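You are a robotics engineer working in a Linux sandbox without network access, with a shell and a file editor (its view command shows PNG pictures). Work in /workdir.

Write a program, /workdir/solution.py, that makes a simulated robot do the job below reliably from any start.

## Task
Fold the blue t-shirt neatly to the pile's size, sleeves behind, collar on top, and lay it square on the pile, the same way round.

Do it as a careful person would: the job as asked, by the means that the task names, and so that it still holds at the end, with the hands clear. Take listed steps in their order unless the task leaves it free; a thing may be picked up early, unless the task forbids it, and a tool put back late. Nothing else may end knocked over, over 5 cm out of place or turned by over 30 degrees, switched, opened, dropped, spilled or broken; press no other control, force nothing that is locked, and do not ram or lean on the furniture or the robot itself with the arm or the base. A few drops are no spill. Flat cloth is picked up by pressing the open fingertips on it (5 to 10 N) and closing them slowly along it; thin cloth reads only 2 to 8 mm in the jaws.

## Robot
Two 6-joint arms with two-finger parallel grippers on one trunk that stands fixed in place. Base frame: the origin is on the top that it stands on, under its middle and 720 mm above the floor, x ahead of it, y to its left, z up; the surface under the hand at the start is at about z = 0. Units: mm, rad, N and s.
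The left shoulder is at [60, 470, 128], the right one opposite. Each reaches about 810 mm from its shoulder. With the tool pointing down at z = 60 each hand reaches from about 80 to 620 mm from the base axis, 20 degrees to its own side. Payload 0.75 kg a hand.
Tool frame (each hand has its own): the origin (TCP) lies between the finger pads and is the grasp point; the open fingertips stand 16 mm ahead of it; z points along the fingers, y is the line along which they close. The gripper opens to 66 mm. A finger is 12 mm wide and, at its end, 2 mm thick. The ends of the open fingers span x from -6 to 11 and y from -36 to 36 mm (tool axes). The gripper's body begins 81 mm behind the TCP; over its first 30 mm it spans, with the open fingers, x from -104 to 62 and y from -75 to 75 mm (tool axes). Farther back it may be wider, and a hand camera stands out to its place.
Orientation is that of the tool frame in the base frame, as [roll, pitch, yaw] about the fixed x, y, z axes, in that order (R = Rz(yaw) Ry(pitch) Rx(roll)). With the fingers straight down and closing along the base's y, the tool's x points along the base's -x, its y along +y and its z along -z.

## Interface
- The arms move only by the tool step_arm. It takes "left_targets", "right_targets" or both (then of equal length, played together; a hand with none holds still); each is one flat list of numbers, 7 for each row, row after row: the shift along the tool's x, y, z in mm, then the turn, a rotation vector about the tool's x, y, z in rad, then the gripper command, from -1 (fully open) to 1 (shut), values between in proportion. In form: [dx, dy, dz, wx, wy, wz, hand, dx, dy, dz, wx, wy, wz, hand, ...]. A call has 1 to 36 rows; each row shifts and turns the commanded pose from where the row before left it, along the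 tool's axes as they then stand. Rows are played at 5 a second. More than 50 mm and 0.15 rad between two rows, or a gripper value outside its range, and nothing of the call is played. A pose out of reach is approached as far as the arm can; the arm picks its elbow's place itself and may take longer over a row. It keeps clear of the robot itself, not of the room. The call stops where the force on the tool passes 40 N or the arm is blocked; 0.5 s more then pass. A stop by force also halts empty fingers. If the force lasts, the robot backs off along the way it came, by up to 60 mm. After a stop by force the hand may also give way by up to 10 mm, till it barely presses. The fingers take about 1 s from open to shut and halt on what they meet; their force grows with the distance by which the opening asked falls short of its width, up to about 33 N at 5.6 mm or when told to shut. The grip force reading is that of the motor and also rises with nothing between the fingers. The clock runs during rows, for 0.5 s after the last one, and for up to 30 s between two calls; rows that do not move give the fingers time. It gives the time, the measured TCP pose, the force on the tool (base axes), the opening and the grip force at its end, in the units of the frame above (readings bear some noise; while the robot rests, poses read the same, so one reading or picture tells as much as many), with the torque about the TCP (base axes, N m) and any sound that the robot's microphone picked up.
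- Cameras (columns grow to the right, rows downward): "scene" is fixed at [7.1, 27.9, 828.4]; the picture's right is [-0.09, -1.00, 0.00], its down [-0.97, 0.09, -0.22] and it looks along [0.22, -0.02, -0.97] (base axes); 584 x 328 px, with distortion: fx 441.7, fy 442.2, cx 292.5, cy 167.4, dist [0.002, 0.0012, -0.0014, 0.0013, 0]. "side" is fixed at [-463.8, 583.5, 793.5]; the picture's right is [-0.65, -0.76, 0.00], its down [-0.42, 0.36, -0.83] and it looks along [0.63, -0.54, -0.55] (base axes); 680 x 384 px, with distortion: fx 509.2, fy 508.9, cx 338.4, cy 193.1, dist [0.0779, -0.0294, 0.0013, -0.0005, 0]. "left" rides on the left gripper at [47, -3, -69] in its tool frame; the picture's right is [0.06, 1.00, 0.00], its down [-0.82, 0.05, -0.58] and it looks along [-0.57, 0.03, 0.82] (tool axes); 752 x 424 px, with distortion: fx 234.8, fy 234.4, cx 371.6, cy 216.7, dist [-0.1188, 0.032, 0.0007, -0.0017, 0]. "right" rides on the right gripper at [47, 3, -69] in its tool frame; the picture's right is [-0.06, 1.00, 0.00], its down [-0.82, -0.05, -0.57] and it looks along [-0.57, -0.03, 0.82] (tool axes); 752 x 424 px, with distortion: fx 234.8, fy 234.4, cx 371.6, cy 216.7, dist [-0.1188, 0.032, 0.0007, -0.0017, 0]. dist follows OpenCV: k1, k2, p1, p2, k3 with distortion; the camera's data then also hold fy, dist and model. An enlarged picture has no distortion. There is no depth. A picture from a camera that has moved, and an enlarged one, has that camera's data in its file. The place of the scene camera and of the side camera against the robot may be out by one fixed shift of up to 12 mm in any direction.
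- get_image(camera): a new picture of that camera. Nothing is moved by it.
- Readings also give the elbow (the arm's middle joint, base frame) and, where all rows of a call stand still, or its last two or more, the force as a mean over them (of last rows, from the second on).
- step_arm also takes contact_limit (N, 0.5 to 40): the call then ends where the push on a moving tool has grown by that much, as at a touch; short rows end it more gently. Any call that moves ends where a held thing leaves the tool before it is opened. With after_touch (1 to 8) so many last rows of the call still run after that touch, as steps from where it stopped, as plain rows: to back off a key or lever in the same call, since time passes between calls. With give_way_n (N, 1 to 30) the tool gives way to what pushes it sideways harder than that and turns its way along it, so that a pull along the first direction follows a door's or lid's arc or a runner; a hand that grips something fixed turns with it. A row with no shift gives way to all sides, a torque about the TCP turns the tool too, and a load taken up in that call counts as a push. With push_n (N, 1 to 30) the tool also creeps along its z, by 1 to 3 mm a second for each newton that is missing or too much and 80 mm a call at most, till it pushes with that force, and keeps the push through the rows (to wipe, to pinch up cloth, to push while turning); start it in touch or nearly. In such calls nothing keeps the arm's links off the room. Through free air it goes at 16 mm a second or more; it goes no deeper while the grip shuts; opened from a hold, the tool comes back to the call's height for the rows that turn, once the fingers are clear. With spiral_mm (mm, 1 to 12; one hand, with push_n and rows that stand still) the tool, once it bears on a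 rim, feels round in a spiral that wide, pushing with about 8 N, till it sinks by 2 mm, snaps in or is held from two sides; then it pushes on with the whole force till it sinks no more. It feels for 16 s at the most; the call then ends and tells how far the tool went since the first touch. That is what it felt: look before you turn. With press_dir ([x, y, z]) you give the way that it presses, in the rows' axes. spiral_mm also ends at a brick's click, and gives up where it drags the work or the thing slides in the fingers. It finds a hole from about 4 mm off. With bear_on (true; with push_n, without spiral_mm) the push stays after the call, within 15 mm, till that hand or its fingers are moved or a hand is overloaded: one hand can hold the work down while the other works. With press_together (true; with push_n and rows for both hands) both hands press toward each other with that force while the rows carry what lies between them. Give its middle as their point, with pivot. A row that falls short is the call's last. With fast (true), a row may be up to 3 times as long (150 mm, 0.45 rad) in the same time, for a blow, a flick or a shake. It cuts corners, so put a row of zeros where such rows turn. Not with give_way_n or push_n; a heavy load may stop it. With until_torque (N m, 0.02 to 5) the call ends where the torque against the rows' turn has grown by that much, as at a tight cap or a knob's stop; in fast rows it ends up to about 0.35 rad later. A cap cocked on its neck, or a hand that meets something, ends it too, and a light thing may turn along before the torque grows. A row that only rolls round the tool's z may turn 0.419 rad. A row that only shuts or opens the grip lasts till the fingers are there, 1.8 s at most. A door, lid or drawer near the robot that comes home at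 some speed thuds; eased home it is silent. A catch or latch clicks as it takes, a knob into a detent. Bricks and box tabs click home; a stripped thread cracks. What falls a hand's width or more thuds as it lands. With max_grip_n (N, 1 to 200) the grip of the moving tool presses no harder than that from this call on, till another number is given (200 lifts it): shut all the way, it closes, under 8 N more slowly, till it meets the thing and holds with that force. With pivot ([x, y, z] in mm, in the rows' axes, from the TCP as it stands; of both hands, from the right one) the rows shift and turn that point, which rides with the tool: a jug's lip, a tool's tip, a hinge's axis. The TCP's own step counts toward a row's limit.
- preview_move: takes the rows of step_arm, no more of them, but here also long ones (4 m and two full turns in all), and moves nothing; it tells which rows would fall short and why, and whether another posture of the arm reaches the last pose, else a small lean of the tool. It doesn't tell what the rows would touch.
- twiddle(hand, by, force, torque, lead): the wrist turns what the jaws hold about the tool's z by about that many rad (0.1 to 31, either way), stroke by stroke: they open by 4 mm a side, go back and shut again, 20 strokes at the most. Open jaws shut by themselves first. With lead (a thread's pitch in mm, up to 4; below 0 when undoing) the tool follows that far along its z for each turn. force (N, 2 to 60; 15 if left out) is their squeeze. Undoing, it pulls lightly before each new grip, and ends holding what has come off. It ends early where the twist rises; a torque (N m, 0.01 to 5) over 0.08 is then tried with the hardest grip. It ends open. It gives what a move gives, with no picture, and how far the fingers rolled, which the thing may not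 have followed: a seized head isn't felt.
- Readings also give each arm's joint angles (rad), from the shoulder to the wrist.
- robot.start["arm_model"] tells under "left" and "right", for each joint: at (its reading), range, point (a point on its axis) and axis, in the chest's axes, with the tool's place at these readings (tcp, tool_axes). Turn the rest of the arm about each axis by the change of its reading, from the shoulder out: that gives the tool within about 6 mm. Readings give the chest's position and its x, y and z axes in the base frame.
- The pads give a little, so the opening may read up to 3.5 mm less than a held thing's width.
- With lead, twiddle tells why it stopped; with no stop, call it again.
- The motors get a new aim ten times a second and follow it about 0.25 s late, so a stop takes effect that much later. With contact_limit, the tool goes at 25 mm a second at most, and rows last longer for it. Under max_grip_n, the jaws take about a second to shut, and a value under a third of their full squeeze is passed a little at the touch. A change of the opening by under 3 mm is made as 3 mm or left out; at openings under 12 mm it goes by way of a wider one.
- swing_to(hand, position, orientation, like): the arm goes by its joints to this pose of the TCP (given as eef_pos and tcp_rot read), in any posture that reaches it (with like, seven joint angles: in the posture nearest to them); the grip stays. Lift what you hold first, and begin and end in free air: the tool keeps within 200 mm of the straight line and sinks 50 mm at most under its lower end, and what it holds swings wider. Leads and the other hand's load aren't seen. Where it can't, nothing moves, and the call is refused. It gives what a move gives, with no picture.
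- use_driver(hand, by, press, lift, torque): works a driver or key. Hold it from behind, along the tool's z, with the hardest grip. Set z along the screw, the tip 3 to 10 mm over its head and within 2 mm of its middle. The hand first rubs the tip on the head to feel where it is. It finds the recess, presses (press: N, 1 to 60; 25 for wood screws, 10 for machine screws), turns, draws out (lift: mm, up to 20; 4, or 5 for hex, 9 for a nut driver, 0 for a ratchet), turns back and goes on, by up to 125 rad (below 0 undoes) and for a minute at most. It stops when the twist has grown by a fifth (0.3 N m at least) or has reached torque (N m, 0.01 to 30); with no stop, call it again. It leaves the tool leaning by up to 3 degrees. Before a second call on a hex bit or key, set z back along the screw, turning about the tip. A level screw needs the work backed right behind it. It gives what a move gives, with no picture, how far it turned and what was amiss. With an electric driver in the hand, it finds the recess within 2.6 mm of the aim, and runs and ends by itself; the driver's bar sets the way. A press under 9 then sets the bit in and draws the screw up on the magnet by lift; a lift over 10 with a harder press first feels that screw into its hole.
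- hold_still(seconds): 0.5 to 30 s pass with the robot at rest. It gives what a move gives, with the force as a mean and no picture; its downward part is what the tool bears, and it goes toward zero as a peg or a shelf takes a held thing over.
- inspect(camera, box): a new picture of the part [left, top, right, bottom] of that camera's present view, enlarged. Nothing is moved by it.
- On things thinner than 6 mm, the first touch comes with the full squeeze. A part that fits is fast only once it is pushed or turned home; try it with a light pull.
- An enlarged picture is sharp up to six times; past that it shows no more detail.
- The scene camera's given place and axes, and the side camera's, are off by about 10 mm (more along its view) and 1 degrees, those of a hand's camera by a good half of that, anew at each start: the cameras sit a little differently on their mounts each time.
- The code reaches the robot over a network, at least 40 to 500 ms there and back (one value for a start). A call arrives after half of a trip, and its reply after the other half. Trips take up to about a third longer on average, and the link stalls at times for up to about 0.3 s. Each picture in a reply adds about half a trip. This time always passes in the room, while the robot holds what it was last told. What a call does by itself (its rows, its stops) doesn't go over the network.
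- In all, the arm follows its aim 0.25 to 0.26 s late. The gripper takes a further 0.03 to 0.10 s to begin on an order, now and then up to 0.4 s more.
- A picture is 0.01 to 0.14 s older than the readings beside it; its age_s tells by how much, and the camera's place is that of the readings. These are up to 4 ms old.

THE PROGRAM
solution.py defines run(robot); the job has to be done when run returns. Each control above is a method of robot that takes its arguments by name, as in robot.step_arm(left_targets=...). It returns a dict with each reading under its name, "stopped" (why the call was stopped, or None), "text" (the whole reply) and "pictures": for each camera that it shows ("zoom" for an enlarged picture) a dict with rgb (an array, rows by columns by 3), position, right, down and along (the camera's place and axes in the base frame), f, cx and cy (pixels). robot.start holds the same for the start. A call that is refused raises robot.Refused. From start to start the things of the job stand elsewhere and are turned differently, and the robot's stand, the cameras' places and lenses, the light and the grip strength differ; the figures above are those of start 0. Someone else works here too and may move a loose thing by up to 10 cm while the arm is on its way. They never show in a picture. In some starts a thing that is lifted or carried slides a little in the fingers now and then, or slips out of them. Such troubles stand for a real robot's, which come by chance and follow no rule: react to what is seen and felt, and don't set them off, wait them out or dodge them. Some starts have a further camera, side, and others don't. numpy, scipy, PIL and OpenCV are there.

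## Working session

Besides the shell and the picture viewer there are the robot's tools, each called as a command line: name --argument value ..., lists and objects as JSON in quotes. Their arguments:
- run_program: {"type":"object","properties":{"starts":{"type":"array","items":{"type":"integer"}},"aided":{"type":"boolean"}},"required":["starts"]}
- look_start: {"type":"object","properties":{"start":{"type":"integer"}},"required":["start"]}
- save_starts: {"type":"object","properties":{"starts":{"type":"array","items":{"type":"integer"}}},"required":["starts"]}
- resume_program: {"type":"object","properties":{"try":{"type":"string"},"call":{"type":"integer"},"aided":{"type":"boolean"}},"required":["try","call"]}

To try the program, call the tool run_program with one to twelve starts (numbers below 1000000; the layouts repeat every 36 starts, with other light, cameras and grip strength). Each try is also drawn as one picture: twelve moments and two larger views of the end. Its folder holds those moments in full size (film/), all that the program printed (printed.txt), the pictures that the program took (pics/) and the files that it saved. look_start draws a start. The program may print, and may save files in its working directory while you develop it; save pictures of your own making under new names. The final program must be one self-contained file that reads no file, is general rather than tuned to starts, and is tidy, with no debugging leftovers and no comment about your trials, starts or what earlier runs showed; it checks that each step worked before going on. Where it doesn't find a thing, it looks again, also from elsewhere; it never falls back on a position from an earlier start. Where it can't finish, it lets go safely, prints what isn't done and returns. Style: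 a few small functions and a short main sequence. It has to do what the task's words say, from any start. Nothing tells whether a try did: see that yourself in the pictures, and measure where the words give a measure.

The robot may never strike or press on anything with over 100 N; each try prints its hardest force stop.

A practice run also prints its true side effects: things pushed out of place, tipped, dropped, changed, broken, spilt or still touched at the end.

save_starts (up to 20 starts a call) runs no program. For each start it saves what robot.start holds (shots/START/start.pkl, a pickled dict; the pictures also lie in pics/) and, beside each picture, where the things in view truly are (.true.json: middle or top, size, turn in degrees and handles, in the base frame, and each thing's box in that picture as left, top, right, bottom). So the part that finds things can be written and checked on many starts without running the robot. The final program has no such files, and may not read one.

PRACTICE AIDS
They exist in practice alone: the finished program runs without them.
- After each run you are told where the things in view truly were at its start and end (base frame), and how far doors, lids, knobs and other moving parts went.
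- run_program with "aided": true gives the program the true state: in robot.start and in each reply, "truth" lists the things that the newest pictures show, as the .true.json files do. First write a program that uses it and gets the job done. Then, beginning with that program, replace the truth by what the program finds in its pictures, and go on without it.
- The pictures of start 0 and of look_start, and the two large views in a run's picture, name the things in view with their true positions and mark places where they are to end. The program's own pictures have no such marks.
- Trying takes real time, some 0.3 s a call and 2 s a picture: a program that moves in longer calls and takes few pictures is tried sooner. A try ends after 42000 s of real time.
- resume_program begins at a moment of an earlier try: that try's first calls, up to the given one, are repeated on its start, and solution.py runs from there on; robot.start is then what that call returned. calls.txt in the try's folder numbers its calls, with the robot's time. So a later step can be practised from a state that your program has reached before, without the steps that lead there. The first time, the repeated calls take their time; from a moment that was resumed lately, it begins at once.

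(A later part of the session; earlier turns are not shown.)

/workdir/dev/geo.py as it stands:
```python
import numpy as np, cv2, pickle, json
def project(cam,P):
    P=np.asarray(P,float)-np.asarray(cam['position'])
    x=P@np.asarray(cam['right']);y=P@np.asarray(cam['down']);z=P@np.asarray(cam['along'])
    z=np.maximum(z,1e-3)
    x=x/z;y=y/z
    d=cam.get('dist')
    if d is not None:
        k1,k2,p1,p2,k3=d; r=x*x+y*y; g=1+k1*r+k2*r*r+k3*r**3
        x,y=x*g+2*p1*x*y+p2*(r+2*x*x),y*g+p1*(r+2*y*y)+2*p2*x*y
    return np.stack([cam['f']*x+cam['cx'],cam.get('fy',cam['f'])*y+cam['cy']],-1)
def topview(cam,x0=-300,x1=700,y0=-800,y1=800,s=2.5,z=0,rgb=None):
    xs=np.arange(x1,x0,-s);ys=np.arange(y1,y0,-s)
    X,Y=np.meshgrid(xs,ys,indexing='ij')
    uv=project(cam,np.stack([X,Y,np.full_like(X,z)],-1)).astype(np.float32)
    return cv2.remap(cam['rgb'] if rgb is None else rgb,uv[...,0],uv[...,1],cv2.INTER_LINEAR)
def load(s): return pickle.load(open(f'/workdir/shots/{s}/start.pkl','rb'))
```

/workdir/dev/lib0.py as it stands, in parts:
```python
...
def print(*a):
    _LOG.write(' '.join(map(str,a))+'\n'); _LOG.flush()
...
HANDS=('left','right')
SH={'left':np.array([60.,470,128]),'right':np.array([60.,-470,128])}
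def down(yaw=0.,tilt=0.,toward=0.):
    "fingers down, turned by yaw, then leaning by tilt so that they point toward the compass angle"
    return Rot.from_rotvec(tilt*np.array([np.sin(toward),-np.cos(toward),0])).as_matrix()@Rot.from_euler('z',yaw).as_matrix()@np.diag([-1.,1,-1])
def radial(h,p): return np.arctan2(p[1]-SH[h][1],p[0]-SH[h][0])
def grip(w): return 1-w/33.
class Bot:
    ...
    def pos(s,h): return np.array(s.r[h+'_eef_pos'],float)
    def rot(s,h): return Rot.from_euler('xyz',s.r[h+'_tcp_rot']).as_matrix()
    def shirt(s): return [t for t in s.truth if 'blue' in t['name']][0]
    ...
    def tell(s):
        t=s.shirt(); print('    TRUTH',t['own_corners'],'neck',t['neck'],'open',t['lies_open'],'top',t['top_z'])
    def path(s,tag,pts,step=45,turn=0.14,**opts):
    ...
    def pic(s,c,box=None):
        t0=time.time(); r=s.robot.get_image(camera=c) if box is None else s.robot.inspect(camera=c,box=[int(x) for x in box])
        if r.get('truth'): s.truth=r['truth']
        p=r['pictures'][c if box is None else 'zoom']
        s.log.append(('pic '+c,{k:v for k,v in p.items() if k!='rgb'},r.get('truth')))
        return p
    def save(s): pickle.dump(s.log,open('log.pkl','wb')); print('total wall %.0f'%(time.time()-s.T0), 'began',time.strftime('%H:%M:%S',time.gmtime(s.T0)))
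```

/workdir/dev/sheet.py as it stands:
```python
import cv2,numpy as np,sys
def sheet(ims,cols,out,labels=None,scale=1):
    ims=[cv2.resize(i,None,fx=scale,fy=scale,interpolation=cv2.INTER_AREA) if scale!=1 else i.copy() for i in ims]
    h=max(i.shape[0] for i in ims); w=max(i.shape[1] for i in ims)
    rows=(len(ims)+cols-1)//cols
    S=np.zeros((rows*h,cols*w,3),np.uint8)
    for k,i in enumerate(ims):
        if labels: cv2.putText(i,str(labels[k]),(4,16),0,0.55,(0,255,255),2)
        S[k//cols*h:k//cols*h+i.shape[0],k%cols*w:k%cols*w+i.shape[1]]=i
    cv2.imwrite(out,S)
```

```bash
cd /workdir/runs; tail -qn1 005*/log.txt; cat 005_start0/log.txt
```

```text
total wall 284 began 20:23:17
total wall 295 began 20:23:17
total wall 382 began 20:23:34
total wall 294 began 20:23:17
total wall 415 began 20:23:34
total wall 261 began 20:23:17
total wall 423 began 20:23:34
total wall 345 began 20:23:34
total wall 333 began 20:23:30
total wall 329 began 20:23:17
total wall 342 began 20:23:17
total wall 244 began 20:23:34
over wall 3 clock 4.9 
    l cmd [218. 187.  90.] off [ 1.  -1.8  6.1] rot [-0.5 -0.7 -0. ] F [1.3, -1.7, 4.9] w 44.0 gf 0
    r cmd [234. -35.  90.] off [ 1.8 -0.   7.5] rot [ 0.5 -0.4 -0.1] F [1.3, 2.7, 5.0] w 50.0 gf 0
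down wall 17 clock 6.8 
    l cmd [218. 187.  14.] off [ 1.9 -3.5  5.4] rot [-0.7 -0.6 -0.1] F [0.4, -2.1, 7.0] w 44.0 gf 0
    r cmd [234. -35.  14.] off [2.6 2.1 6.8] rot [ 0.7 -0.4  0.1] F [1.3, 2.4, 5.4] w 50.0 gf 0
close wall 135 clock 12.6 
    l cmd [218. 187.  14.] off [ 1.7 -3.7  5.2] rot [-0.8 -0.6  0.1] F [-0.7, 1.5, 6.9] w 3.8 gf 10
    r cmd [234. -35.  14.] off [1.8 0.7 4.6] rot [ 0.4 -0.2  0.1] F [-2.3, -1.5, 1.8] w 3.6 gf 33
    TRUTH [[196.0, 89.0, 2.0], [221.0, 28.0, 37.0], [236.0, -45.0, 9.0], [221.0, 178.0, 1.0]] neck [328.0, -21.0, 5.0] open 0.21 top 71.0
lift wall 66 clock 16.5 
    l cmd [270. 270. 520.] off [-0.9  2.7 -1.7] rot [-0.2  0.2  0.1] F [-6.7, -0.6, -12.4] w 3.6 gf 9
    r cmd [ 270. -150.  520.] off [-0.8 -4.4 -0.6] rot [-0.1  0.  -0.3] F [-6.6, -4.6, -14.1] w 3.6 gf 33
    TRUTH [[298.0, 202.0, 232.0], [268.0, -88.0, 226.0], [262.0, -158.0, 515.0], [267.0, 256.0, 514.0]] neck [313.0, 38.0, 426.0] open 0.19 top 550.0
spread wall 15 clock 17.7 
    l cmd [270. 300. 520.] off [-0.9  1.1  1.2] rot [-0.8  0.2 -0.5] F [1.0, -6.0, 0.9] w 3.6 gf 8
    r cmd [ 270. -180.  520.] off [ 1.3  0.6 -1. ] rot [0.1 0.5 0.3] F [8.9, 10.0, 12.8] w 3.6 gf 33
    TRUTH [[279.0, 206.0, 248.0], [252.0, -76.0, 241.0], [264.0, -183.0, 515.0], [268.0, 284.0, 515.0]] neck [288.0, 42.0, 461.0] open 0.16 top 546.0
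spread wall 17 clock 19.3 
    l cmd [270. 320. 520.] off [-4.9 -3.9  2.5] rot [-1.3 -0.1 -1.6] F [2.6, -11.0, 1.4] w 3.6 gf 8
    r cmd [ 270. -200.  520.] off [-1.2  5.4 -1.3] rot [0.6 0.8 1.4] F [9.8, 15.8, 12.7] w 3.6 gf 33
    TRUTH [[270.0, 207.0, 256.0], [245.0, -72.0, 250.0], [262.0, -198.0, 514.0], [263.0, 298.0, 516.0]] neck [272.0, 40.0, 470.0] open 0.14 top 547.0
    TRUTH [[267.0, 207.0, 256.0], [242.0, -72.0, 251.0], [262.0, -198.0, 515.0], [263.0, 298.0, 516.0]] neck [271.0, 40.0, 470.0] open 0.15 top 547.0
total wall 284 began 20:23:17
```

```bash
cd /workdir/dev; cat > show.py <<'E'
import sys,glob,cv2
from sheet import sheet
# usage: show.py run starts cam idx cols scale
run,starts,cam,idx=sys.argv[1:5]; cols=int(sys.argv[5]) if len(sys.argv)>5 else 3; sc=float(sys.argv[6]) if len(sys.argv)>6 else 1
ds=sorted(glob.glob(f'/workdir/runs/{run}_*'),key=lambda d:int(''.join(c for c in d.split('start')[-1].split('_')[0] if c.isdigit()) or 0))
if starts!='all': ds=[d for d in ds if d.split('start')[-1].split('_')[0] in starts.split(',')]
ims=[];lab=[]
for d in ds:
    fs=[f for f in sorted(glob.glob(d+'/pics/*.png')) if any(c in f.split('/')[-1] for c in cam.split(','))] if not cam.startswith('@') else sorted(glob.glob(d+'/'+cam[1:]))
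    sel=fs if idx=='all' else [fs[int(i)] for i in idx.split(',') if -len(fs)<=int(i)<len(fs)]
    for f in sel: ims.append(cv2.imread(f)); lab.append(d.split('start')[-1]+' '+f.split('/')[-1][:-4])
sheet(ims,cols,'/workdir/view/a.png',lab,sc)
E
python3 show.py 005 all side -2 3 0.85; grep -A2 -E "^(close|down)" ../runs/005_start{4,6,8,14,20}/log.txt | cut -d/ -f3- | cut -c1-150
```

```text
005_start4/log.txt:down wall 16 clock 7.5 
005_start4/log.txt-    l cmd [168.  34.  14.] off [1.8 1.3 2.9] rot [ 0.4 -0.6  0.3] F [-1.1, 0.4, 15.2] w 50.0 gf 0
005_start4/log.txt-    r cmd [ 248. -175.   14.] off [4.3 2.4 7.3] rot [ 0.4 -0.9 -0.3] F [0.2, -0.2, 13.1] w 44.2 gf 1
005_start4/log.txt:close wall 140 clock 13.6 
005_start4/log.txt-    l cmd [168.  34.  14.] off [20.7  6.7  2.5] rot [ 0.3 -1.4  1.4] F [4.7, 3.9, 12.8] w 1.4 gf 27
005_start4/log.txt-    r cmd [ 248. -175.   14.] off [4.5 3.3 7.1] rot [ 0.7 -1.   0.1] F [-2.8, -3.9, 11.2] w 5.1 gf 5
--
005_start6/log.txt:down wall 19 clock 7.2 
005_start6/log.txt-    l cmd [200. 183.  14.] off [ 3.7 -4.4  6.9] rot [-1.  -0.8  0.2] F [1.0, -0.3, 12.8] w 43.9 gf 0
005_start6/log.txt-    r cmd [284. -23.  14.] off [1.3 1.2 7.5] rot [ 0.4 -0.5  0. ] F [0.4, -0.5, 6.1] w 50.0 gf 0
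005_start6/log.txt:close wall 134 clock 13.2 
005_start6/log.txt-    l cmd [200. 183.  14.] off [ 1.1 -5.8  6.1] rot [-1.4 -0.8 -0.1] F [-0.3, -1.8, 12.1] w 4.7 gf 9
005_start6/log.txt-    r cmd [284. -23.  14.] off [-0.4  2.1  6.7] rot [ 0.6 -0.3  0.2] F [-4.2, -5.6, 5.3] w 5.5 gf 4
--
005_start8/log.txt:down wall 17 clock 7.6 
005_start8/log.txt-    l cmd [200. 189.  14.] off [ 2.2 -3.7  5.1] rot [-0.4 -0.7 -0. ] F [1.3, -1.9, 5.5] w 44.1 gf 0
005_start8/log.txt-    r cmd [304.  -9.  14.] off [0.5 2.4 7.2] rot [ 0.5 -0.5  0.2] F [1.0, 1.3, 4.2] w 50.0 gf 0
005_start8/log.txt:close wall 136 clock 13.7 
005_start8/log.txt-    l cmd [200. 189.  14.] off [ 1.9 -3.9  5. ] rot [-0.4 -0.7 -0.1] F [-1.2, -0.1, 3.0] w 4.0 gf 12
005_start8/log.txt-    r cmd [304.  -9.  14.] off [2.1 2.  6.7] rot [ 0.8 -0.4 -0.1] F [-3.7, -5.4, 5.4] w 3.8 gf 33
--
005_start14/log.txt:down wall 17 clock 6.7 
005_start14/log.txt-    l cmd [206. 189.  14.] off [ 2.4 -3.1  5.2] rot [-0.4 -0.4  0.2] F [1.2, -1.4, 6.2] w 44.2 gf 0
005_start14/log.txt-    r cmd [191. -33.  14.] off [3.6 1.4 6.3] rot [ 0.4 -0.8 -0. ] F [0.8, 2.9, 5.2] w 49.9 gf 0
005_start14/log.txt:close wall 125 clock 12.6 
005_start14/log.txt-    l cmd [206. 189.  14.] off [ 0.8 -3.   3.9] rot [-0.4 -0.3 -0.1] F [-0.9, 1.1, 2.8] w 4.2 gf 4
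005_start14/log.txt-    r cmd [191. -33.  14.] off [3.2 0.8 4.6] rot [ 0.2 -0.8 -0. ] F [0.6, -1.6, 3.4] w 3.2 gf 32
--
005_start20/log.txt:down wall 18 clock 6.6 
005_start20/log.txt-    l cmd [209.  83.  14.] off [ 1.  -2.5  5.3] rot [-0.7 -0.4 -0. ] F [0.6, -1.8, 5.6] w 50.0 gf 0
005_start20/log.txt-    r cmd [ 261. -133.   14.] off [2.1 4.1 6.3] rot [ 0.1 -0.6  0.3] F [1.0, 1.4, 3.9] w 43.9 gf 0
005_start20/log.txt:close wall 42 clock 8.7 
005_start20/log.txt-    l cmd [209.  83.  14.] off [ 1.3 -1.8  4.2] rot [-0.7 -0.4 -0.3] F [-0.9, 1.7, 3.2] w 4.7 gf 27
005_start20/log.txt-    r cmd [ 261. -133.   14.] off [1.6 3.5 4.7] rot [ 0.2 -0.4 -0. ] F [0.5, 0.6, 3.6] w 2.9 gf 27
```

View /workdir/view/a.png

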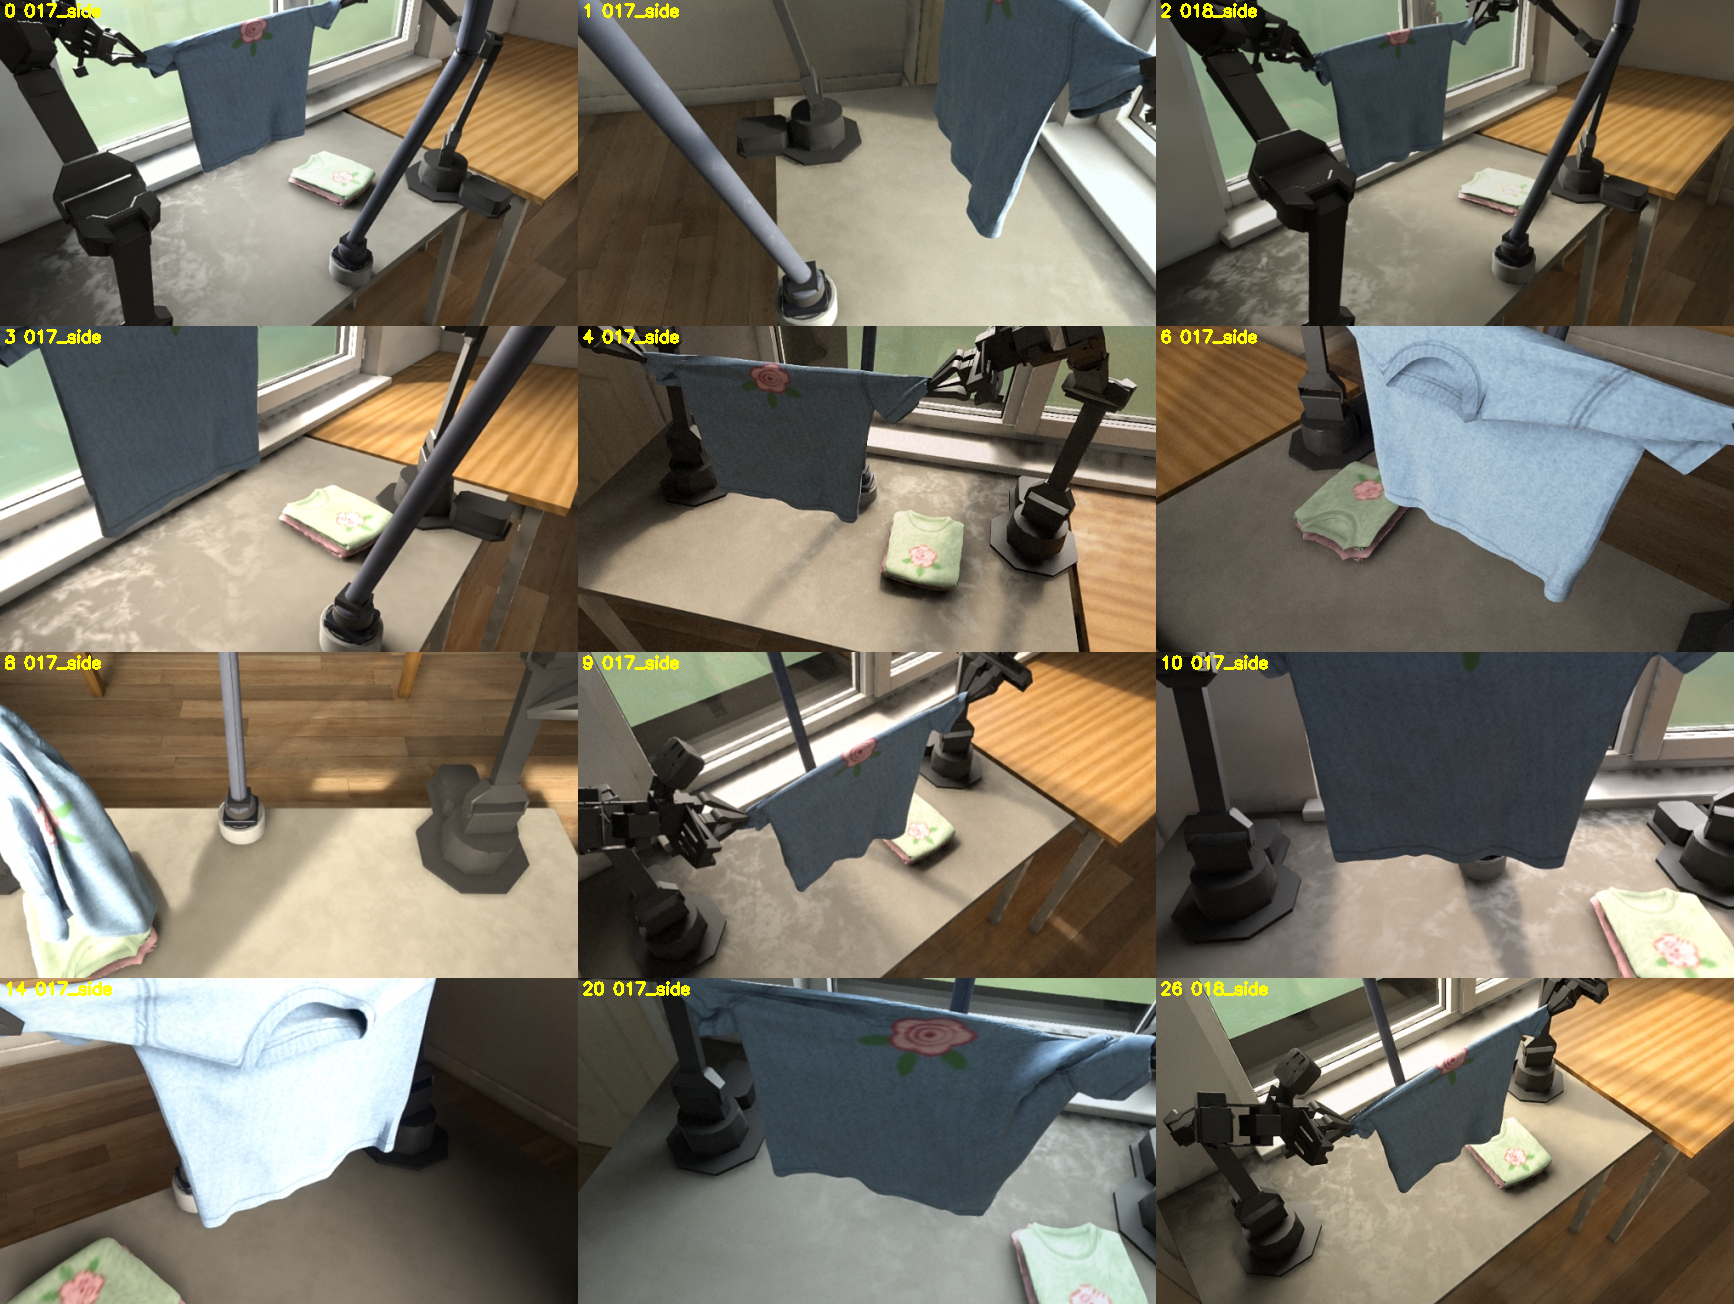

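```bash
cd /workdir/dev; python3 - <<'E'
import pickle,glob
for d in sorted(glob.glob('../runs/005*')):
    L=pickle.load(open(d+'/log.pkl','rb'))
    print(d[-8:],end=' ')
    for tag,r,_ in L:
        if tag.startswith('pic') or tag=='over': continue
        print('|%s t%.1f L%.1f/%.0f R%.1f/%.0f'%(tag[:2],r['clock'],r['left_gripper_width'],r['left_grip_force'],r['right_gripper_width'],r['right_grip_force']),end='')
    print()
E
grep -h -E "TEXT|stopped" ../runs/005*/log.txt | cut -c1-260| sort | uniq -c; python3 show.py 005 0,6,20 left,right 4,5,6,7 4 0.6
```

```text
5_start0 |do t6.8 L44.0/0 R50.0/0|cl t12.6 L3.8/10 R3.6/33|li t16.5 L3.6/9 R3.6/33|sp t17.7 L3.6/8 R3.6/33|sp t19.3 L3.6/8 R3.6/33
5_start1 |do t7.4 L43.9/0 R50.6/2|cl t13.5 L4.6/4 R5.4/5|li t17.6 L2.3/31 R2.4/31|sp t19.0 L2.3/31 R2.4/31|sp t21.1 L2.3/31 R2.4/32
_start10 |do t7.4 L49.9/0 R43.9/0|cl t13.9 L3.6/14 R3.8/31|li t18.4 L3.4/14 R3.6/31|sp t20.3 L3.4/14 R3.6/32|sp t23.0 L3.6/14 R3.4/31
_start14 |do t6.7 L44.2/0 R49.9/0|cl t12.6 L4.2/4 R3.2/32|li t16.6 L4.2/4 R3.2/33|sp t17.9 L4.2/4 R3.2/33|sp t20.1 L0.0/26 R3.2/33
5_start2 |do t9.2 L44.0/0 R50.1/0|cl t16.6 L6.7/4 R2.8/10|li t22.1 L3.9/33 R2.8/9|sp t24.8 L3.9/33 R2.8/8|sp t29.1 L3.6/33 R2.8/10
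_start20 |do t6.6 L50.0/0 R43.9/0|cl t8.7 L4.7/27 R2.9/27|li t12.5 L4.7/26 R2.5/27|sp t14.1 L4.3/27 R2.0/27|sp t16.0 L3.4/27 R2.0/27
_start26 |do t8.3 L50.0/0 R44.2/0|cl t15.4 L3.5/26 R6.4/4|li t20.9 L3.4/27 R4.2/25|sp t23.3 L3.4/26 R4.1/26|sp t27.0 L3.2/26 R3.8/26
5_start3 |do t6.9 L44.3/0 R50.0/0|cl t13.3 L3.2/33 R4.0/10|li t17.7 L3.2/33 R4.0/11|sp t19.5 L2.9/33 R4.0/10|sp t22.1 L2.9/33 R4.0/10
5_start4 |do t7.5 L50.0/0 R44.2/1|cl t13.6 L1.4/27 R5.1/5|li t17.9 L1.0/27 R4.8/4|sp t19.3 L1.0/27 R4.4/2|sp t22.0 L1.0/27 R0.0/21
5_start6 |do t7.2 L43.9/0 R50.0/0|cl t13.2 L4.7/9 R5.5/4|li t17.1 L4.5/7 R3.4/32|sp t18.5 L4.0/5 R3.4/33|sp t21.1 L0.0/26 R3.4/33
5_start8 |do t7.6 L44.1/0 R50.0/0|cl t13.7 L4.0/12 R3.8/33|li t17.8 L3.8/11 R3.6/33|sp t19.9 L0.2/0 R3.6/33|sp t21.9 L0.2/0 R3.6/33
5_start9 |do t7.1 L50.0/0 R43.9/0|cl t9.7 L2.3/33 R4.0/33|li t13.9 L2.3/32 R3.8/33|sp t15.2 L2.3/33 R3.8/33|sp t17.0 L2.3/33 R3.8/33
      3     TEXT stopped in row 2 (left hand): the held thing left the tool; the commanded pose is now the measured one
      1     TEXT stopped in row 2 (right hand): the held thing left the tool; the commanded pose is now the measured one
      1     TEXT stops so far: 1, the hardest at 40 N stopped in row 2 (left hand): the force on the tool passed its limit at 40 N (the readings are from after the stop); the commanded pose is now the measured one
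      1     TEXT stops so far: 2, the hardest at 40 N stopped in row 5 (left hand): the force on the tool passed its limit at 40 N (the readings are from after the stop); the commanded pose is now the measured one
      1 spread wall 28 clock 20.1 stopped in row 2 (left hand): the held thing left the tool; the commanded pose is now the 
      1 spread wall 29 clock 14.1 stopped in row 2 (left hand): the force on the tool passed its limit at 40 N (the readings
      1 spread wall 29 clock 22.0 stopped in row 2 (right hand): the held thing left the tool; the commanded pose is now the
      1 spread wall 30 clock 16.0 stopped in row 5 (left hand): the force on the tool passed its limit at 40 N (the readings
      1 spread wall 33 clock 21.1 stopped in row 2 (left hand): the held thing left the tool; the commanded pose is now the 
      1 spread wall 39 clock 19.9 stopped in row 2 (left hand): the held thing left the tool; the commanded pose is now the 
```

View /workdir/view/a.png

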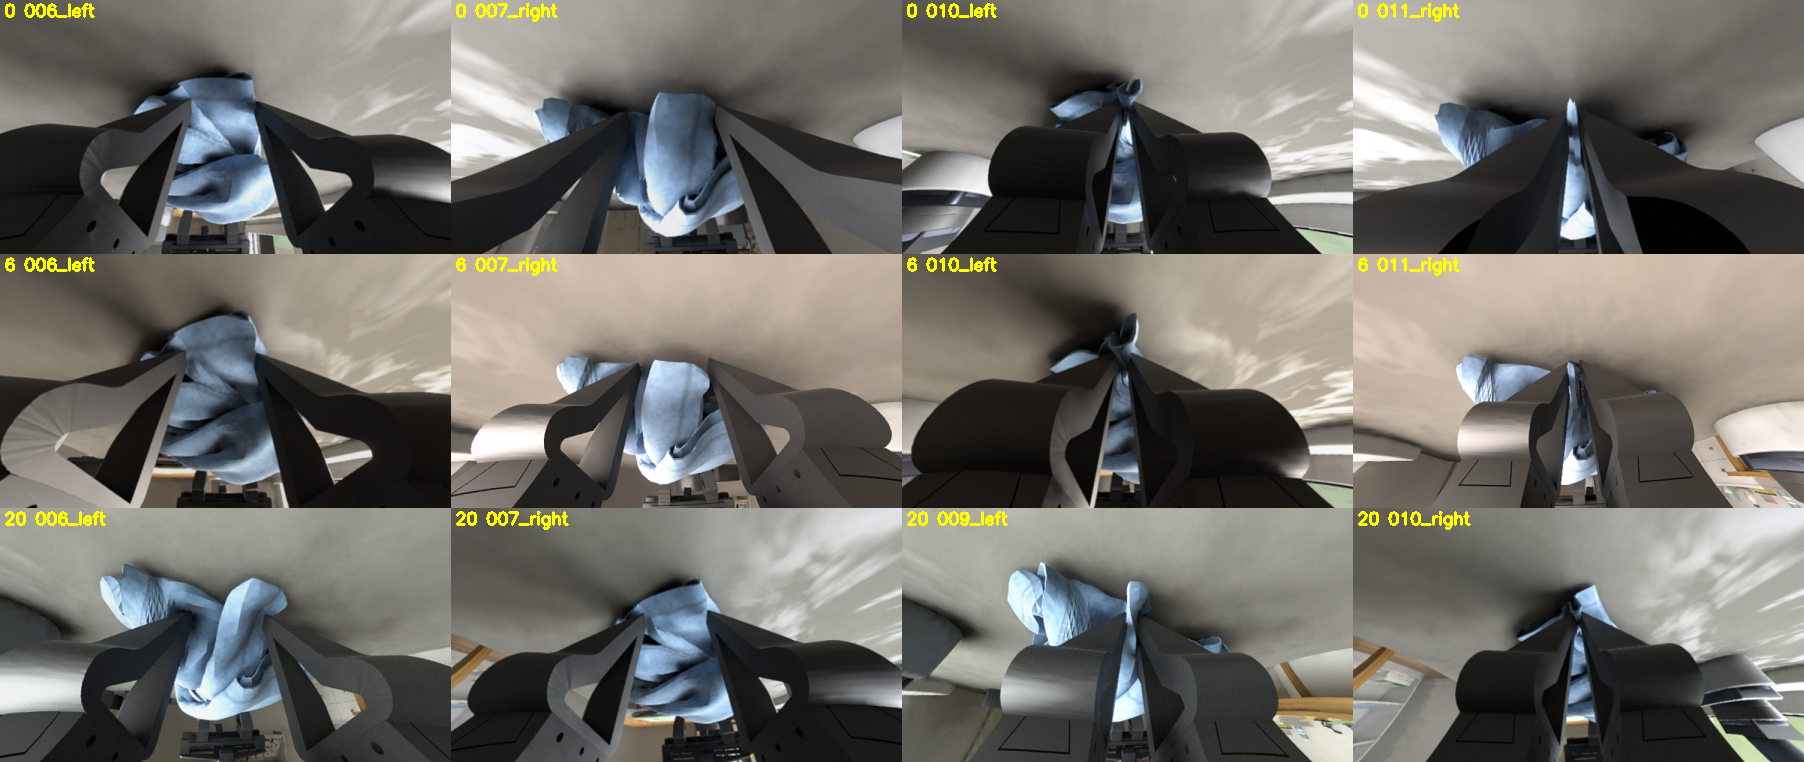

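```bash
cd /workdir/dev; cat >> lib0.py <<'E'
def feasible(h,p,R):
    w=np.asarray(p,float)-200*R[:,2]-SH[h]; d=np.linalg.norm(w); r=np.hypot(*w[:2])
    if d>596: return False
    q=np.arccos((d*d-306**2-300**2)/(2*306*300)); a=np.arctan2(r,w[2])-np.arctan2(300*np.sin(q),306+300*np.cos(q))+q
    f=np.array([*(w[:2]/r*np.sin(a)),np.cos(a)])
    return f@R[:,2]>np.cos(2.08)
def pose(h,p,yaw,lean=0.):
    R=down(yaw,lean,yaw); a=radial(h,p)
    for t in np.arange(0,1.6,0.02):
        Q=Rot.from_rotvec(t*np.array([np.sin(a),-np.cos(a),0])).as_matrix()@R
        if feasible(h,p,Q): return Q
    return Q
def near_yaw(h,p,yaw,period=np.pi):
    a=radial(h,p); return a+(yaw-a+period/2)%period-period/2
class Rig(Bot):
    "waypoints are [x,y,z,yaw,lean,grip]"
    def __init__(s,robot):
        Bot.__init__(s,robot); s.way={}
        for h in HANDS:
            R=s.rot(h); s.way[h]=np.array([*s.pos(h),np.arctan2(-R[0,1],R[1,1]),0,s.cmd[h][2]])
    def go(s,tag,*legs,step=45,**opts):
        pts=[]
        for g in legs:
            hs=[h for h in HANDS if h in g]; st=g.get('step',step)
            goal={h:np.array([c if v is None else v for v,c in zip(list(g[h])+[None]*6,s.way[h])],float) for h in hs}
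            N=max([g.get('n',1)]+[int(np.ceil(max(np.linalg.norm((goal[h]-s.way[h])[:3])/st,np.linalg.norm((goal[h]-s.way[h])[3:5])/0.12))) for h in hs])
            for i in range(1,N+1):
                w={h:s.way[h]+(goal[h]-s.way[h])*i/N for h in hs}
                pts.append({h:(w[h][:3],pose(h,w[h][:3],w[h][3],w[h][4]),goal[h][5]) for h in hs})
            s.way.update(goal)
        return s.path(tag,pts,step=49,turn=0.148,**opts)
    def park(s,z=280):
        s.go('park',{h:[None,None,max(150,s.way[h][2]),None,None,-1] for h in HANDS},{h:[330,SH[h][1]*1.0,z,0,0,-1] for h in HANDS})
    def pinch(s,G,mode=0,z=14):
        "G: hand -> (xy, yaw, lean, width)"
        s.go('over',{h:[None,None,max(150,s.way[h][2])] for h in G},{h:[*G[h][0][:2],150,G[h][1],G[h][2],grip(G[h][3])] for h in G},{h:[None,None,32] for h in G},dict(step=9,**{h:[None,None,z] for h in G}))
        if mode==0: s.go('close',{h:[None]*5+[1] for h in G},max_grip_n=25)
        if mode==1: s.go('close',*[{h:[None,None,z+0.1*k,None,None,grip(G[h][3]*(1-k/5))] for h in G} for k in range(1,6)])
        if mode==2: s.go('close',dict(n=6,**{h:[None,None,z+2,None,None,1] for h in G}))
        if mode==3: s.go('close',dict(n=6,**{h:[None,None,z+2,None,None,1] for h in G}),max_grip_n=20)
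    def drop(s,hs=HANDS,w=30):
        s.go('open',dict(n=3,**{h:[None,None,s.way[h][2]+1,None,None,grip(w)] for h in hs}),dict(step=25,**{h:[None,None,s.way[h][2]+50] for h in hs}),{h:[None,None,150] for h in hs})
    def look(s,cams=('scene','side')):
        for c in cams: s.pic(c)
        s.tell()
def which(b,table):
    c=np.array(b.shirt()['centre'][:2]); return min(table,key=lambda k:np.linalg.norm(c-table[k]))
E
python3 - <<'E'
import json
T={s:json.load(open(f'/workdir/shots/{s}/pics/000_scene.true.json'))['things'][0]['centre'][:2] for s in range(36)}
open('lib0.py','a').write('LAYOUT='+repr(T)+'\n')
E
cat > e4.py <<'E'
def run(robot):
    b=Rig(robot); t=b.shirt(); A,B=np.array(t['own_corners'][2:]); c=np.array(t['centre'])
    k=[0,2,3,8,12,13,14,16,19,21,25,35].index(which(b,LAYOUT)); var=k%3; mode=k//3
    print('variant',var,'mode',mode)
    ex=(B-A); ex[2]=0; ex/=np.linalg.norm(ex); ey=np.array([-ex[1],ex[0],0])
    G={}
    for P,u,w in ((A+ex*8-ey*14,-ex,50),(B+ex*6-ey*10,ex,44)):
        h='left' if P[1]>c[1] else 'right'; G[h]=(P,np.arctan2(-u[1],-u[0]),0.3,w)
    b.go('pre',{h:[200,SH[h][1]*0.55,260,0,0] for h in HANDS})
    b.pinch(G,mode)
    Y=150
    def hold(x,half,z,lean): return {h:[x,Y+s*half,z,-s*np.pi/2,lean] for h,s in (('left',1),('right',-1))}
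    b.go('lift',dict(step=30,**{h:[None,None,100] for h in HANDS}),hold(300,160,280,0.5),hold(400,215,400,0.7),dict(step=25,**hold(480,232,340,0.6)))
    b.look()
    b.go('lay',hold(470,232,280,0.6),hold(250,232,50,0.3),dict(step=20,**hold(215,232,22,0.2)),step=35)
    b.drop(); b.park(); b.look()
    t=b.shirt(); H1,H2,A,B=np.array(t['own_corners']); N=np.array(t['neck']); u=(B-A); u[2]=0; u/=np.linalg.norm(u); v=np.array([u[1],-u[0],0]); a=np.arctan2(v[1],v[0])
    if var==0:
        d=(N-(A+B)/2)@v
        b.pinch({'left':(N+v*10,a,0,50)},mode)
        b.go('unfold',{'left':[*(N-v*d*0.4)[:2],d*0.8+16]},{'left':[*(N-v*d*1.2)[:2],d*0.8+16]},{'left':[*(N-v*(d*2+10))[:2],24]},step=25)
        b.drop(['left'])
    if var==1:
        b.pinch({'left':(N+u*95-v*5,a,0,50),'right':(N-u*95-v*5,a,0,50)},mode)
        def hold(x,z,half=93): return {h:[x,Y+s*half,z,0,0] for h,s in (('left',1),('right',-1))}
        b.go('lift',hold(330,200),hold(420,440),step=35); b.look()
        b.go('lay',hold(470,380),hold(140,50),dict(step=20,**hold(110,22)),step=35)
        b.drop()
    if var==2:
        L,R=(H1,H2) if H1[1]>H2[1] else (H2,H1)
        b.pinch({'left':(L-u*15-v*8,a,0,50),'right':(R+u*15-v*8,a,0,50)},mode)
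        half=np.linalg.norm(L-R)/2-15
        def hold(x,z): return {h:[x,Y+s*half,z,0,0] for h,s in (('left',1),('right',-1))}
        b.go('lift',hold(380,200),hold(250,440),step=35); b.look()
        b.go('lay',hold(170,380),hold(470,50),dict(step=20,**hold(500,22)),step=35)
        b.drop()
    b.park(); b.look()
    b.save()
E
cat lib0.py e4.py > ../solution.py
```

```text
(no output)
```

run_program --starts '[0,2,3,8,12,13,14,16,19,21,25,35]' --aided true

```text
start 0: the program ran to its end; ended at 39 s after 18 calls; force stops 0; side effects: none; picture: runs/006_start0/film.png
truly, at the start (base frame, mm): blue t-shirt middle [229.0, 65.0, 25.0], its own corners (two of the hem, then the upper outer ends) [[196.0, 89.0, 2.0], [222.0, 31.0, 39.0], [220.0, -44.0, 18.0], [208.0, 180.0, 1.0]], the middle of its top edge [329.0, -20.0, 5.0], 23% lying open; folded t-shirt middle [280.0, -223.0, 31.0], turned -78.0 degrees; folded t-shirt middle [290.0, -211.0, 10.0], turned -81.0 degrees
truly, at the end (base frame, mm): blue t-shirt middle [147.0, 169.0, 14.0], its own corners (two of the hem, then the upper outer ends) [[317.0, 192.0, 13.0], [225.0, 93.0, 2.0], [147.0, -33.0, 16.0], [226.0, 304.0, 3.0]], the middle of its top edge [65.0, 153.0, 38.0], 34% lying open; folded t-shirt middle [280.0, -223.0, 31.0], turned -78.0 degrees; folded t-shirt middle [290.0, -211.0, 10.0], turned -81.0 degrees

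start 2: the program ran to its end; ended at 57 s after 21 calls; force stops 0; side effects: none; picture: runs/006_start2/film.png
truly, at the start (base frame, mm): blue t-shirt middle [245.0, 20.0, 25.0], its own corners (two of the hem, then the upper outer ends) [[205.0, 24.0, 2.0], [257.0, -13.0, 39.0], [294.0, -79.0, 18.0], [169.0, 108.0, 1.0]], the middle of its top edge [375.0, -3.0, 5.0], 22% lying open; folded t-shirt middle [219.0, -260.0, 31.0], turned -80.0 degrees; folded t-shirt middle [230.0, -248.0, 10.0], turned -83.0 degrees
truly, at the end (base frame, mm): blue t-shirt middle [188.0, 232.0, 19.0], its own corners (two of the hem, then the upper outer ends) [[285.0, 260.0, 8.0], [322.0, 196.0, 9.0], [350.0, 239.0, 8.0], [205.0, 279.0, 6.0]], the middle of its top edge [124.0, 170.0, 20.0], 24% lying open; folded t-shirt middle [219.0, -260.0, 31.0], turned -80.0 degrees; folded t-shirt middle [230.0, -248.0, 10.0], turned -83.0 degrees

start 3: the program ran to its end; ended at 50 s after 21 calls; force stops 0; side effects: none; picture: runs/006_start3/film.png
truly, at the start (base frame, mm): blue t-shirt middle [216.0, 14.0, 25.0], its own corners (two of the hem, then the upper outer ends) [[185.0, 40.0, 2.0], [207.0, -20.0, 39.0], [200.0, -94.0, 18.0], [203.0, 130.0, 1.0]], the middle of its top edge [310.0, -77.0, 5.0], 22% lying open; folded t-shirt middle [188.0, -274.0, 31.0], turned -100.0 degrees; folded t-shirt middle [198.0, -277.0, 10.0], turned -103.0 degrees
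truly, at the end (base frame, mm): blue t-shirt middle [304.0, 120.0, 7.0], its own corners (two of the hem, then the upper outer ends) [[504.0, 293.0, 13.0], [509.0, 21.0, 2.0], [236.0, -9.0, 1.0], [177.0, 310.0, 12.0]], the middle of its top edge [154.0, 76.0, 2.0], 83% lying open; folded t-shirt middle [188.0, -274.0, 31.0], turned -100.0 degrees; folded t-shirt middle [198.0, -277.0, 10.0], turned -103.0 degrees

start 8: the program ran to its end; ended at 47 s after 18 calls; force stops 0; side effects: none; picture: runs/006_start8/film.png
truly, at the start (base frame, mm): blue t-shirt middle [259.0, 81.0, 25.0], its own corners (two of the hem, then the upper outer ends) [[220.0, 91.0, 2.0], [266.0, 47.0, 39.0], [295.0, -22.0, 18.0], [194.0, 179.0, 1.0]], the middle of its top edge [385.0, 43.0, 5.0], 23% lying open; folded t-shirt middle [224.0, -260.0, 31.0], turned -60.0 degrees; folded t-shirt middle [229.0, -255.0, 10.0], turned -62.0 degrees
truly, at the end (base frame, mm): blue t-shirt middle [174.0, 151.0, 14.0], its own corners (two of the hem, then the upper outer ends) [[345.0, 227.0, 11.0], [285.0, 54.0, 2.0], [220.0, -25.0, 15.0], [204.0, 322.0, 3.0]], the middle of its top edge [108.0, 159.0, 49.0], 38% lying open; folded t-shirt middle [224.0, -260.0, 31.0], turned -60.0 degrees; folded t-shirt middle [229.0, -255.0, 10.0], turned -62.0 degrees

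start 12: the program ran to its end; ended at 56 s after 21 calls; force stops 0; side effects: none; picture: runs/006_start12/film.png
truly, at the start (base frame, mm): blue t-shirt middle [253.0, 76.0, 25.0], its own corners (two of the hem, then the upper outer ends) [[213.0, 73.0, 2.0], [270.0, 45.0, 39.0], [318.0, -13.0, 18.0], [164.0, 151.0, 1.0]], the middle of its top edge [385.0, 76.0, 5.0], 23% lying open; folded t-shirt middle [144.0, -208.0, 31.0], turned -112.0 degrees; folded t-shirt middle [153.0, -204.0, 10.0], turned -115.0 degrees
truly, at the end (base frame, mm): blue t-shirt middle [150.0, 177.0, 15.0], its own corners (two of the hem, then the upper outer ends) [[267.0, 241.0, 7.0], [264.0, 74.0, 2.0], [218.0, 4.0, 6.0], [182.0, 294.0, 9.0]], the middle of its top edge [88.0, 159.0, 39.0], 35% lying open; folded t-shirt middle [144.0, -208.0, 31.0], turned -112.0 degrees; folded t-shirt middle [153.0, -204.0, 10.0], turned -115.0 degrees

start 13: the program ran to its end; ended at 48 s after 21 calls; force stops 0; side effects: none; picture: runs/006_start13/film.png
truly, at the start (base frame, mm): blue t-shirt middle [146.0, 108.0, 25.0], its own corners (two of the hem, then the upper outer ends) [[107.0, 117.0, 2.0], [154.0, 74.0, 39.0], [183.0, 5.0, 18.0], [80.0, 205.0, 1.0]], the middle of its top edge [272.0, 72.0, 5.0], 23% lying open; folded t-shirt middle [201.0, -182.0, 31.0], turned -57.0 degrees; folded t-shirt middle [206.0, -177.0, 10.0], turned -60.0 degrees
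truly, at the end (base frame, mm): blue t-shirt middle [345.0, 103.0, 7.0], its own corners (two of the hem, then the upper outer ends) [[504.0, 282.0, 2.0], [507.0, 21.0, 1.0], [335.0, 3.0, 3.0], [191.0, 261.0, 20.0]], the middle of its top edge [168.0, 22.0, 2.0], 74% lying open; folded t-shirt middle [157.0, -192.0, 31.0], turned -54.0 degrees; folded t-shirt middle [165.0, -188.0, 10.0], turned -56.0 degrees

start 14: the program ran to its end; ended at 48 s after 18 calls; force stops 0; side effects: none; picture: runs/006_start14/film.png
truly, at the start (base frame, mm): blue t-shirt middle [200.0, 67.0, 25.0], its own corners (two of the hem, then the upper outer ends) [[171.0, 96.0, 2.0], [188.0, 34.0, 38.0], [176.0, -40.0, 18.0], [196.0, 184.0, 1.0]], the middle of its top edge [287.0, -31.0, 5.0], 22% lying open; folded t-shirt middle [169.0, -223.0, 31.0], turned -71.0 degrees; folded t-shirt middle [178.0, -213.0, 10.0], turned -73.0 degrees
truly, at the end (base frame, mm): blue t-shirt middle [295.0, 143.0, 7.0], its own corners (two of the hem, then the upper outer ends) [[466.0, 323.0, 16.0], [470.0, 25.0, 2.0], [209.0, -95.0, 10.0], [206.0, 337.0, 3.0]], the middle of its top edge [299.0, 116.0, 11.0], 66% lying open; folded t-shirt middle [169.0, -223.0, 31.0], turned -71.0 degrees; folded t-shirt middle [178.0, -213.0, 10.0], turned -73.0 degrees

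start 16: the program ran to its end; ended at 62 s after 21 calls; force stops 0; side effects: none; picture: runs/006_start16/film.png
truly, at the start (base frame, mm): blue t-shirt middle [158.0, 108.0, 25.0], its own corners (two of the hem, then the upper outer ends) [[118.0, 107.0, 2.0], [174.0, 77.0, 39.0], [218.0, 16.0, 18.0], [73.0, 187.0, 1.0]], the middle of its top edge [289.0, 101.0, 5.0], 22% lying open; folded t-shirt middle [221.0, -233.0, 31.0], turned -109.0 degrees; folded t-shirt middle [230.0, -231.0, 10.0], turned -111.0 degrees
truly, at the end (base frame, mm): blue t-shirt middle [166.0, 172.0, 16.0], its own corners (two of the hem, then the upper outer ends) [[233.0, 325.0, 2.0], [280.0, 49.0, 2.0], [224.0, 43.0, 4.0], [195.0, 292.0, 5.0]], the middle of its top edge [163.0, 178.0, 1.0], 34% lying open; folded t-shirt middle [221.0, -233.0, 31.0], turned -109.0 degrees; folded t-shirt middle [230.0, -231.0, 10.0], turned -111.0 degrees

start 19: the program ran to its end; ended at 58 s after 21 calls; force stops 0; side effects: none; picture: runs/006_start19/film.png
truly, at the start (base frame, mm): blue t-shirt middle [223.0, 117.0, 25.0], its own corners (two of the hem, then the upper outer ends) [[183.0, 114.0, 2.0], [240.0, 86.0, 39.0], [287.0, 28.0, 18.0], [134.0, 192.0, 1.0]], the middle of its top edge [355.0, 116.0, 5.0], 23% lying open; folded t-shirt middle [188.0, -237.0, 31.0], turned -117.0 degrees; folded t-shirt middle [197.0, -233.0, 10.0], turned -120.0 degrees
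truly, at the end (base frame, mm): blue t-shirt middle [299.0, 149.0, 9.0], its own corners (two of the hem, then the upper outer ends) [[502.0, 295.0, 2.0], [508.0, 27.0, 2.0], [204.0, -47.0, 3.0], [182.0, 348.0, 1.0]], the middle of its top edge [233.0, 142.0, 2.0], 74% lying open; folded t-shirt middle [188.0, -237.0, 31.0], turned -117.0 degrees; folded t-shirt middle [197.0, -233.0, 10.0], turned -120.0 degrees

start 21: the program ran to its end; ended at 45 s after 18 calls; force stops 0; side effects: none; picture: runs/006_start21/film.png
truly, at the start (base frame, mm): blue t-shirt middle [230.0, 61.0, 25.0], its own corners (two of the hem, then the upper outer ends) [[199.0, 87.0, 2.0], [221.0, 27.0, 39.0], [215.0, -47.0, 18.0], [216.0, 177.0, 1.0]], the middle of its top edge [325.0, -30.0, 5.0], 23% lying open; folded t-shirt middle [244.0, -243.0, 31.0], turned -115.0 degrees; folded t-shirt middle [253.0, -239.0, 10.0], turned -118.0 degrees
truly, at the end (base frame, mm): blue t-shirt middle [175.0, 145.0, 14.0], its own corners (two of the hem, then the upper outer ends) [[331.0, 204.0, 2.0], [257.0, 45.0, 9.0], [204.0, -31.0, 11.0], [209.0, 321.0, 6.0]], the middle of its top edge [102.0, 147.0, 48.0], 36% lying open; folded t-shirt middle [244.0, -243.0, 31.0], turned -115.0 degrees; folded t-shirt middle [253.0, -239.0, 10.0], turned -118.0 degrees

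start 25: the program ran to its end; ended at 55 s after 21 calls; force stops 0; side effects: none; picture: runs/006_start25/film.png
truly, at the start (base frame, mm): blue t-shirt middle [175.0, 124.0, 25.0], its own corners (two of the hem, then the upper outer ends) [[142.0, 148.0, 2.0], [167.0, 90.0, 39.0], [165.0, 15.0, 18.0], [155.0, 239.0, 1.0]], the middle of its top edge [274.0, 39.0, 5.0], 23% lying open; folded t-shirt middle [175.0, -244.0, 31.0], turned -56.0 degrees; folded t-shirt middle [180.0, -239.0, 10.0], turned -58.0 degrees
truly, at the end (base frame, mm): blue t-shirt middle [186.0, 161.0, 14.0], its own corners (two of the hem, then the upper outer ends) [[276.0, 319.0, 5.0], [269.0, 16.0, 2.0], [253.0, 41.0, 8.0], [269.0, 227.0, 3.0]], the middle of its top edge [254.0, 174.0, 3.0], 37% lying open; folded t-shirt middle [175.0, -244.0, 31.0], turned -56.0 degrees; folded t-shirt middle [180.0, -239.0, 10.0], turned -58.0 degrees

start 35: the program ran to its end; ended at 50 s after 21 calls; force stops 0; side effects: none; picture: runs/006_start35/film.png
truly, at the start (base frame, mm): blue t-shirt middle [240.0, 9.0, 25.0], its own corners (two of the hem, then the upper outer ends) [[200.0, 16.0, 2.0], [250.0, -25.0, 39.0], [282.0, -92.0, 18.0], [170.0, 102.0, 1.0]], the middle of its top edge [368.0, -21.0, 5.0], 23% lying open; folded t-shirt middle [228.0, -244.0, 31.0], turned -60.0 degrees; folded t-shirt middle [233.0, -239.0, 10.0], turned -63.0 degrees
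truly, at the end (base frame, mm): blue t-shirt middle [292.0, 146.0, 7.0], its own corners (two of the hem, then the upper outer ends) [[506.0, 301.0, 2.0], [510.0, 10.0, 9.0], [202.0, -23.0, 1.0], [184.0, 353.0, 10.0]], the middle of its top edge [199.0, 142.0, 2.0], 81% lying open; folded t-shirt middle [228.0, -244.0, 31.0], turned -60.0 degrees; folded t-shirt middle [233.0, -239.0, 10.0], turned -63.0 degrees
```

```bash
cd /workdir/dev; cat > grips.py <<'E'
import pickle,glob,sys,os
for d in sorted(glob.glob(f'../runs/{sys.argv[1]}*'),key=lambda d:int(d.split('start')[-1])):
    if not os.path.exists(d+'/log.pkl'): print(d,'no log'); continue
    L=pickle.load(open(d+'/log.pkl','rb')); T=open(d+'/log.txt').read().split('\n')
    print(d.split('start')[-1],T[0][:20],T[-2][:15],end=' '); t=0
    for tag,r,_ in L:
        if tag.startswith('pic'): continue
        if tag in sys.argv[2:]: print('|%s %.1fs L%.1f/%.0f R%.1f/%.0f'%(tag[:2],r['clock']-t,r['left_gripper_width'],r['left_grip_force'],r['right_gripper_width'],r['right_grip_force']),end='')
        t=r['clock']
    print()
E
python3 grips.py 006 close lift unfold; grep -H TEXT ../runs/006*/log.txt | cut -c12-250; python3 show.py 006 all scene -2 3
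```

```text
0 variant 0 mode 0 total wall 377  |cl 2.4s L3.8/24 R3.4/33|li 4.2s L3.6/23 R3.4/33|cl 2.4s L3.8/33 R66.0/0|un 3.4s L3.6/32 R66.0/0
2 variant 1 mode 0 total wall 527  |cl 2.7s L4.2/31 R2.8/33|li 4.9s L4.2/31 R2.8/33|cl 2.8s L3.4/31 R0.0/21|li 4.1s L3.4/31 R0.0/21
3 variant 2 mode 0 total wall 447  |cl 2.3s L3.2/28 R3.2/33|li 4.6s L3.2/28 R3.2/33|cl 2.5s L3.2/33 R4.3/31|li 3.6s L3.2/33 R4.0/30
8 variant 0 mode 1 total wall 439  |cl 3.3s L3.4/30 R3.4/32|li 4.3s L3.4/30 R3.1/33|cl 7.9s L3.4/33 R65.9/0|un 2.9s L3.4/33 R65.9/0
12 variant 1 mode 1 total wall 545  |cl 2.7s L3.9/33 R2.6/33|li 4.5s L3.6/33 R2.6/32|cl 7.3s L3.6/33 R2.3/14|li 3.8s L3.4/33 R2.3/14
13 variant 2 mode 1 total wall 429  |cl 3.5s L2.9/14 R4.1/15|li 4.3s L2.7/14 R3.6/15|cl 2.6s L2.5/22 R7.0/12|li 3.4s L2.5/22 R6.5/11
14 variant 0 mode 2 total wall 385  |cl 6.6s L4.2/4 R3.2/33|li 4.4s L4.2/4 R3.2/33|cl 6.6s L0.6/0 R65.9/0|un 3.3s L0.6/0 R65.9/0
16 variant 1 mode 2 total wall 559  |cl 6.8s L4.8/6 R1.8/33|li 5.0s L4.2/4 R1.8/33|cl 6.8s L3.6/10 R3.1/33|li 3.7s L3.6/9 R3.1/33
19 variant 2 mode 2 total wall 470  |cl 2.4s L2.4/24 R1.7/24|li 4.5s L2.4/24 R1.5/25|cl 6.6s L6.0/5 R3.1/24|li 3.5s L5.3/3 R2.7/24
21 variant 0 mode 3 total wall 427  |cl 3.8s L3.6/18 R4.0/21|li 4.4s L3.6/18 R3.6/21|cl 3.6s L3.6/21 R65.7/0|un 3.2s L3.6/20 R65.7/0
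25 variant 1 mode 3 total wall 529  |cl 3.6s L3.5/20 R3.5/21|li 4.2s L3.2/20 R3.5/21|cl 3.7s L3.5/20 R3.2/21|li 3.6s L3.5/20 R3.2/20
35 variant 2 mode 3 total wall 445  |cl 3.2s L3.2/23 R3.8/21|li 4.5s L3.2/23 R3.8/21|cl 3.2s L2.6/23 R3.8/22|li 3.5s L2.6/23 R3.5/23
```

```bash
cd /workdir/dev; cat > tops.py <<'E'
import sys,glob,cv2,json
from sheet import sheet
from geo import *
def lp(f):
    c=json.load(open(f[:-4]+'.json')); c['rgb']=cv2.imread(f); return c
if __name__=='__main__':
    run,starts,cam,idx=sys.argv[1:5]; cols=int(sys.argv[5]); x0,x1,y0,y1,s=map(float,sys.argv[6:11])
    ds=sorted(glob.glob(f'/workdir/runs/{run}_*'),key=lambda d:int(d.split('start')[-1]))
    if starts!='all': ds=[d for k in starts.split(',') for d in ds if d.split('start')[-1]==k]
    ims=[];lab=[]
    for d in ds:
        fs=[f for f in sorted(glob.glob(d+'/pics/*.png')) if any(c in f.split('/')[-1] for c in cam.split(','))]
        for f in [fs[int(i)] for i in idx.split(',') if -len(fs)<=int(i)<len(fs)]:
            ims.append(topview(lp(f),x0,x1,y0,y1,s)); lab.append(d.split('start')[-1]+' '+f.split('/')[-1][:3])
    sheet(ims,cols,'/workdir/view/a.png',lab)
E
python3 tops.py 006 0,8,14,21,2,12,16,25,3,13,19,35 scene 2,-1 6 20 580 -130 450 2
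```

```text
(no output)
```

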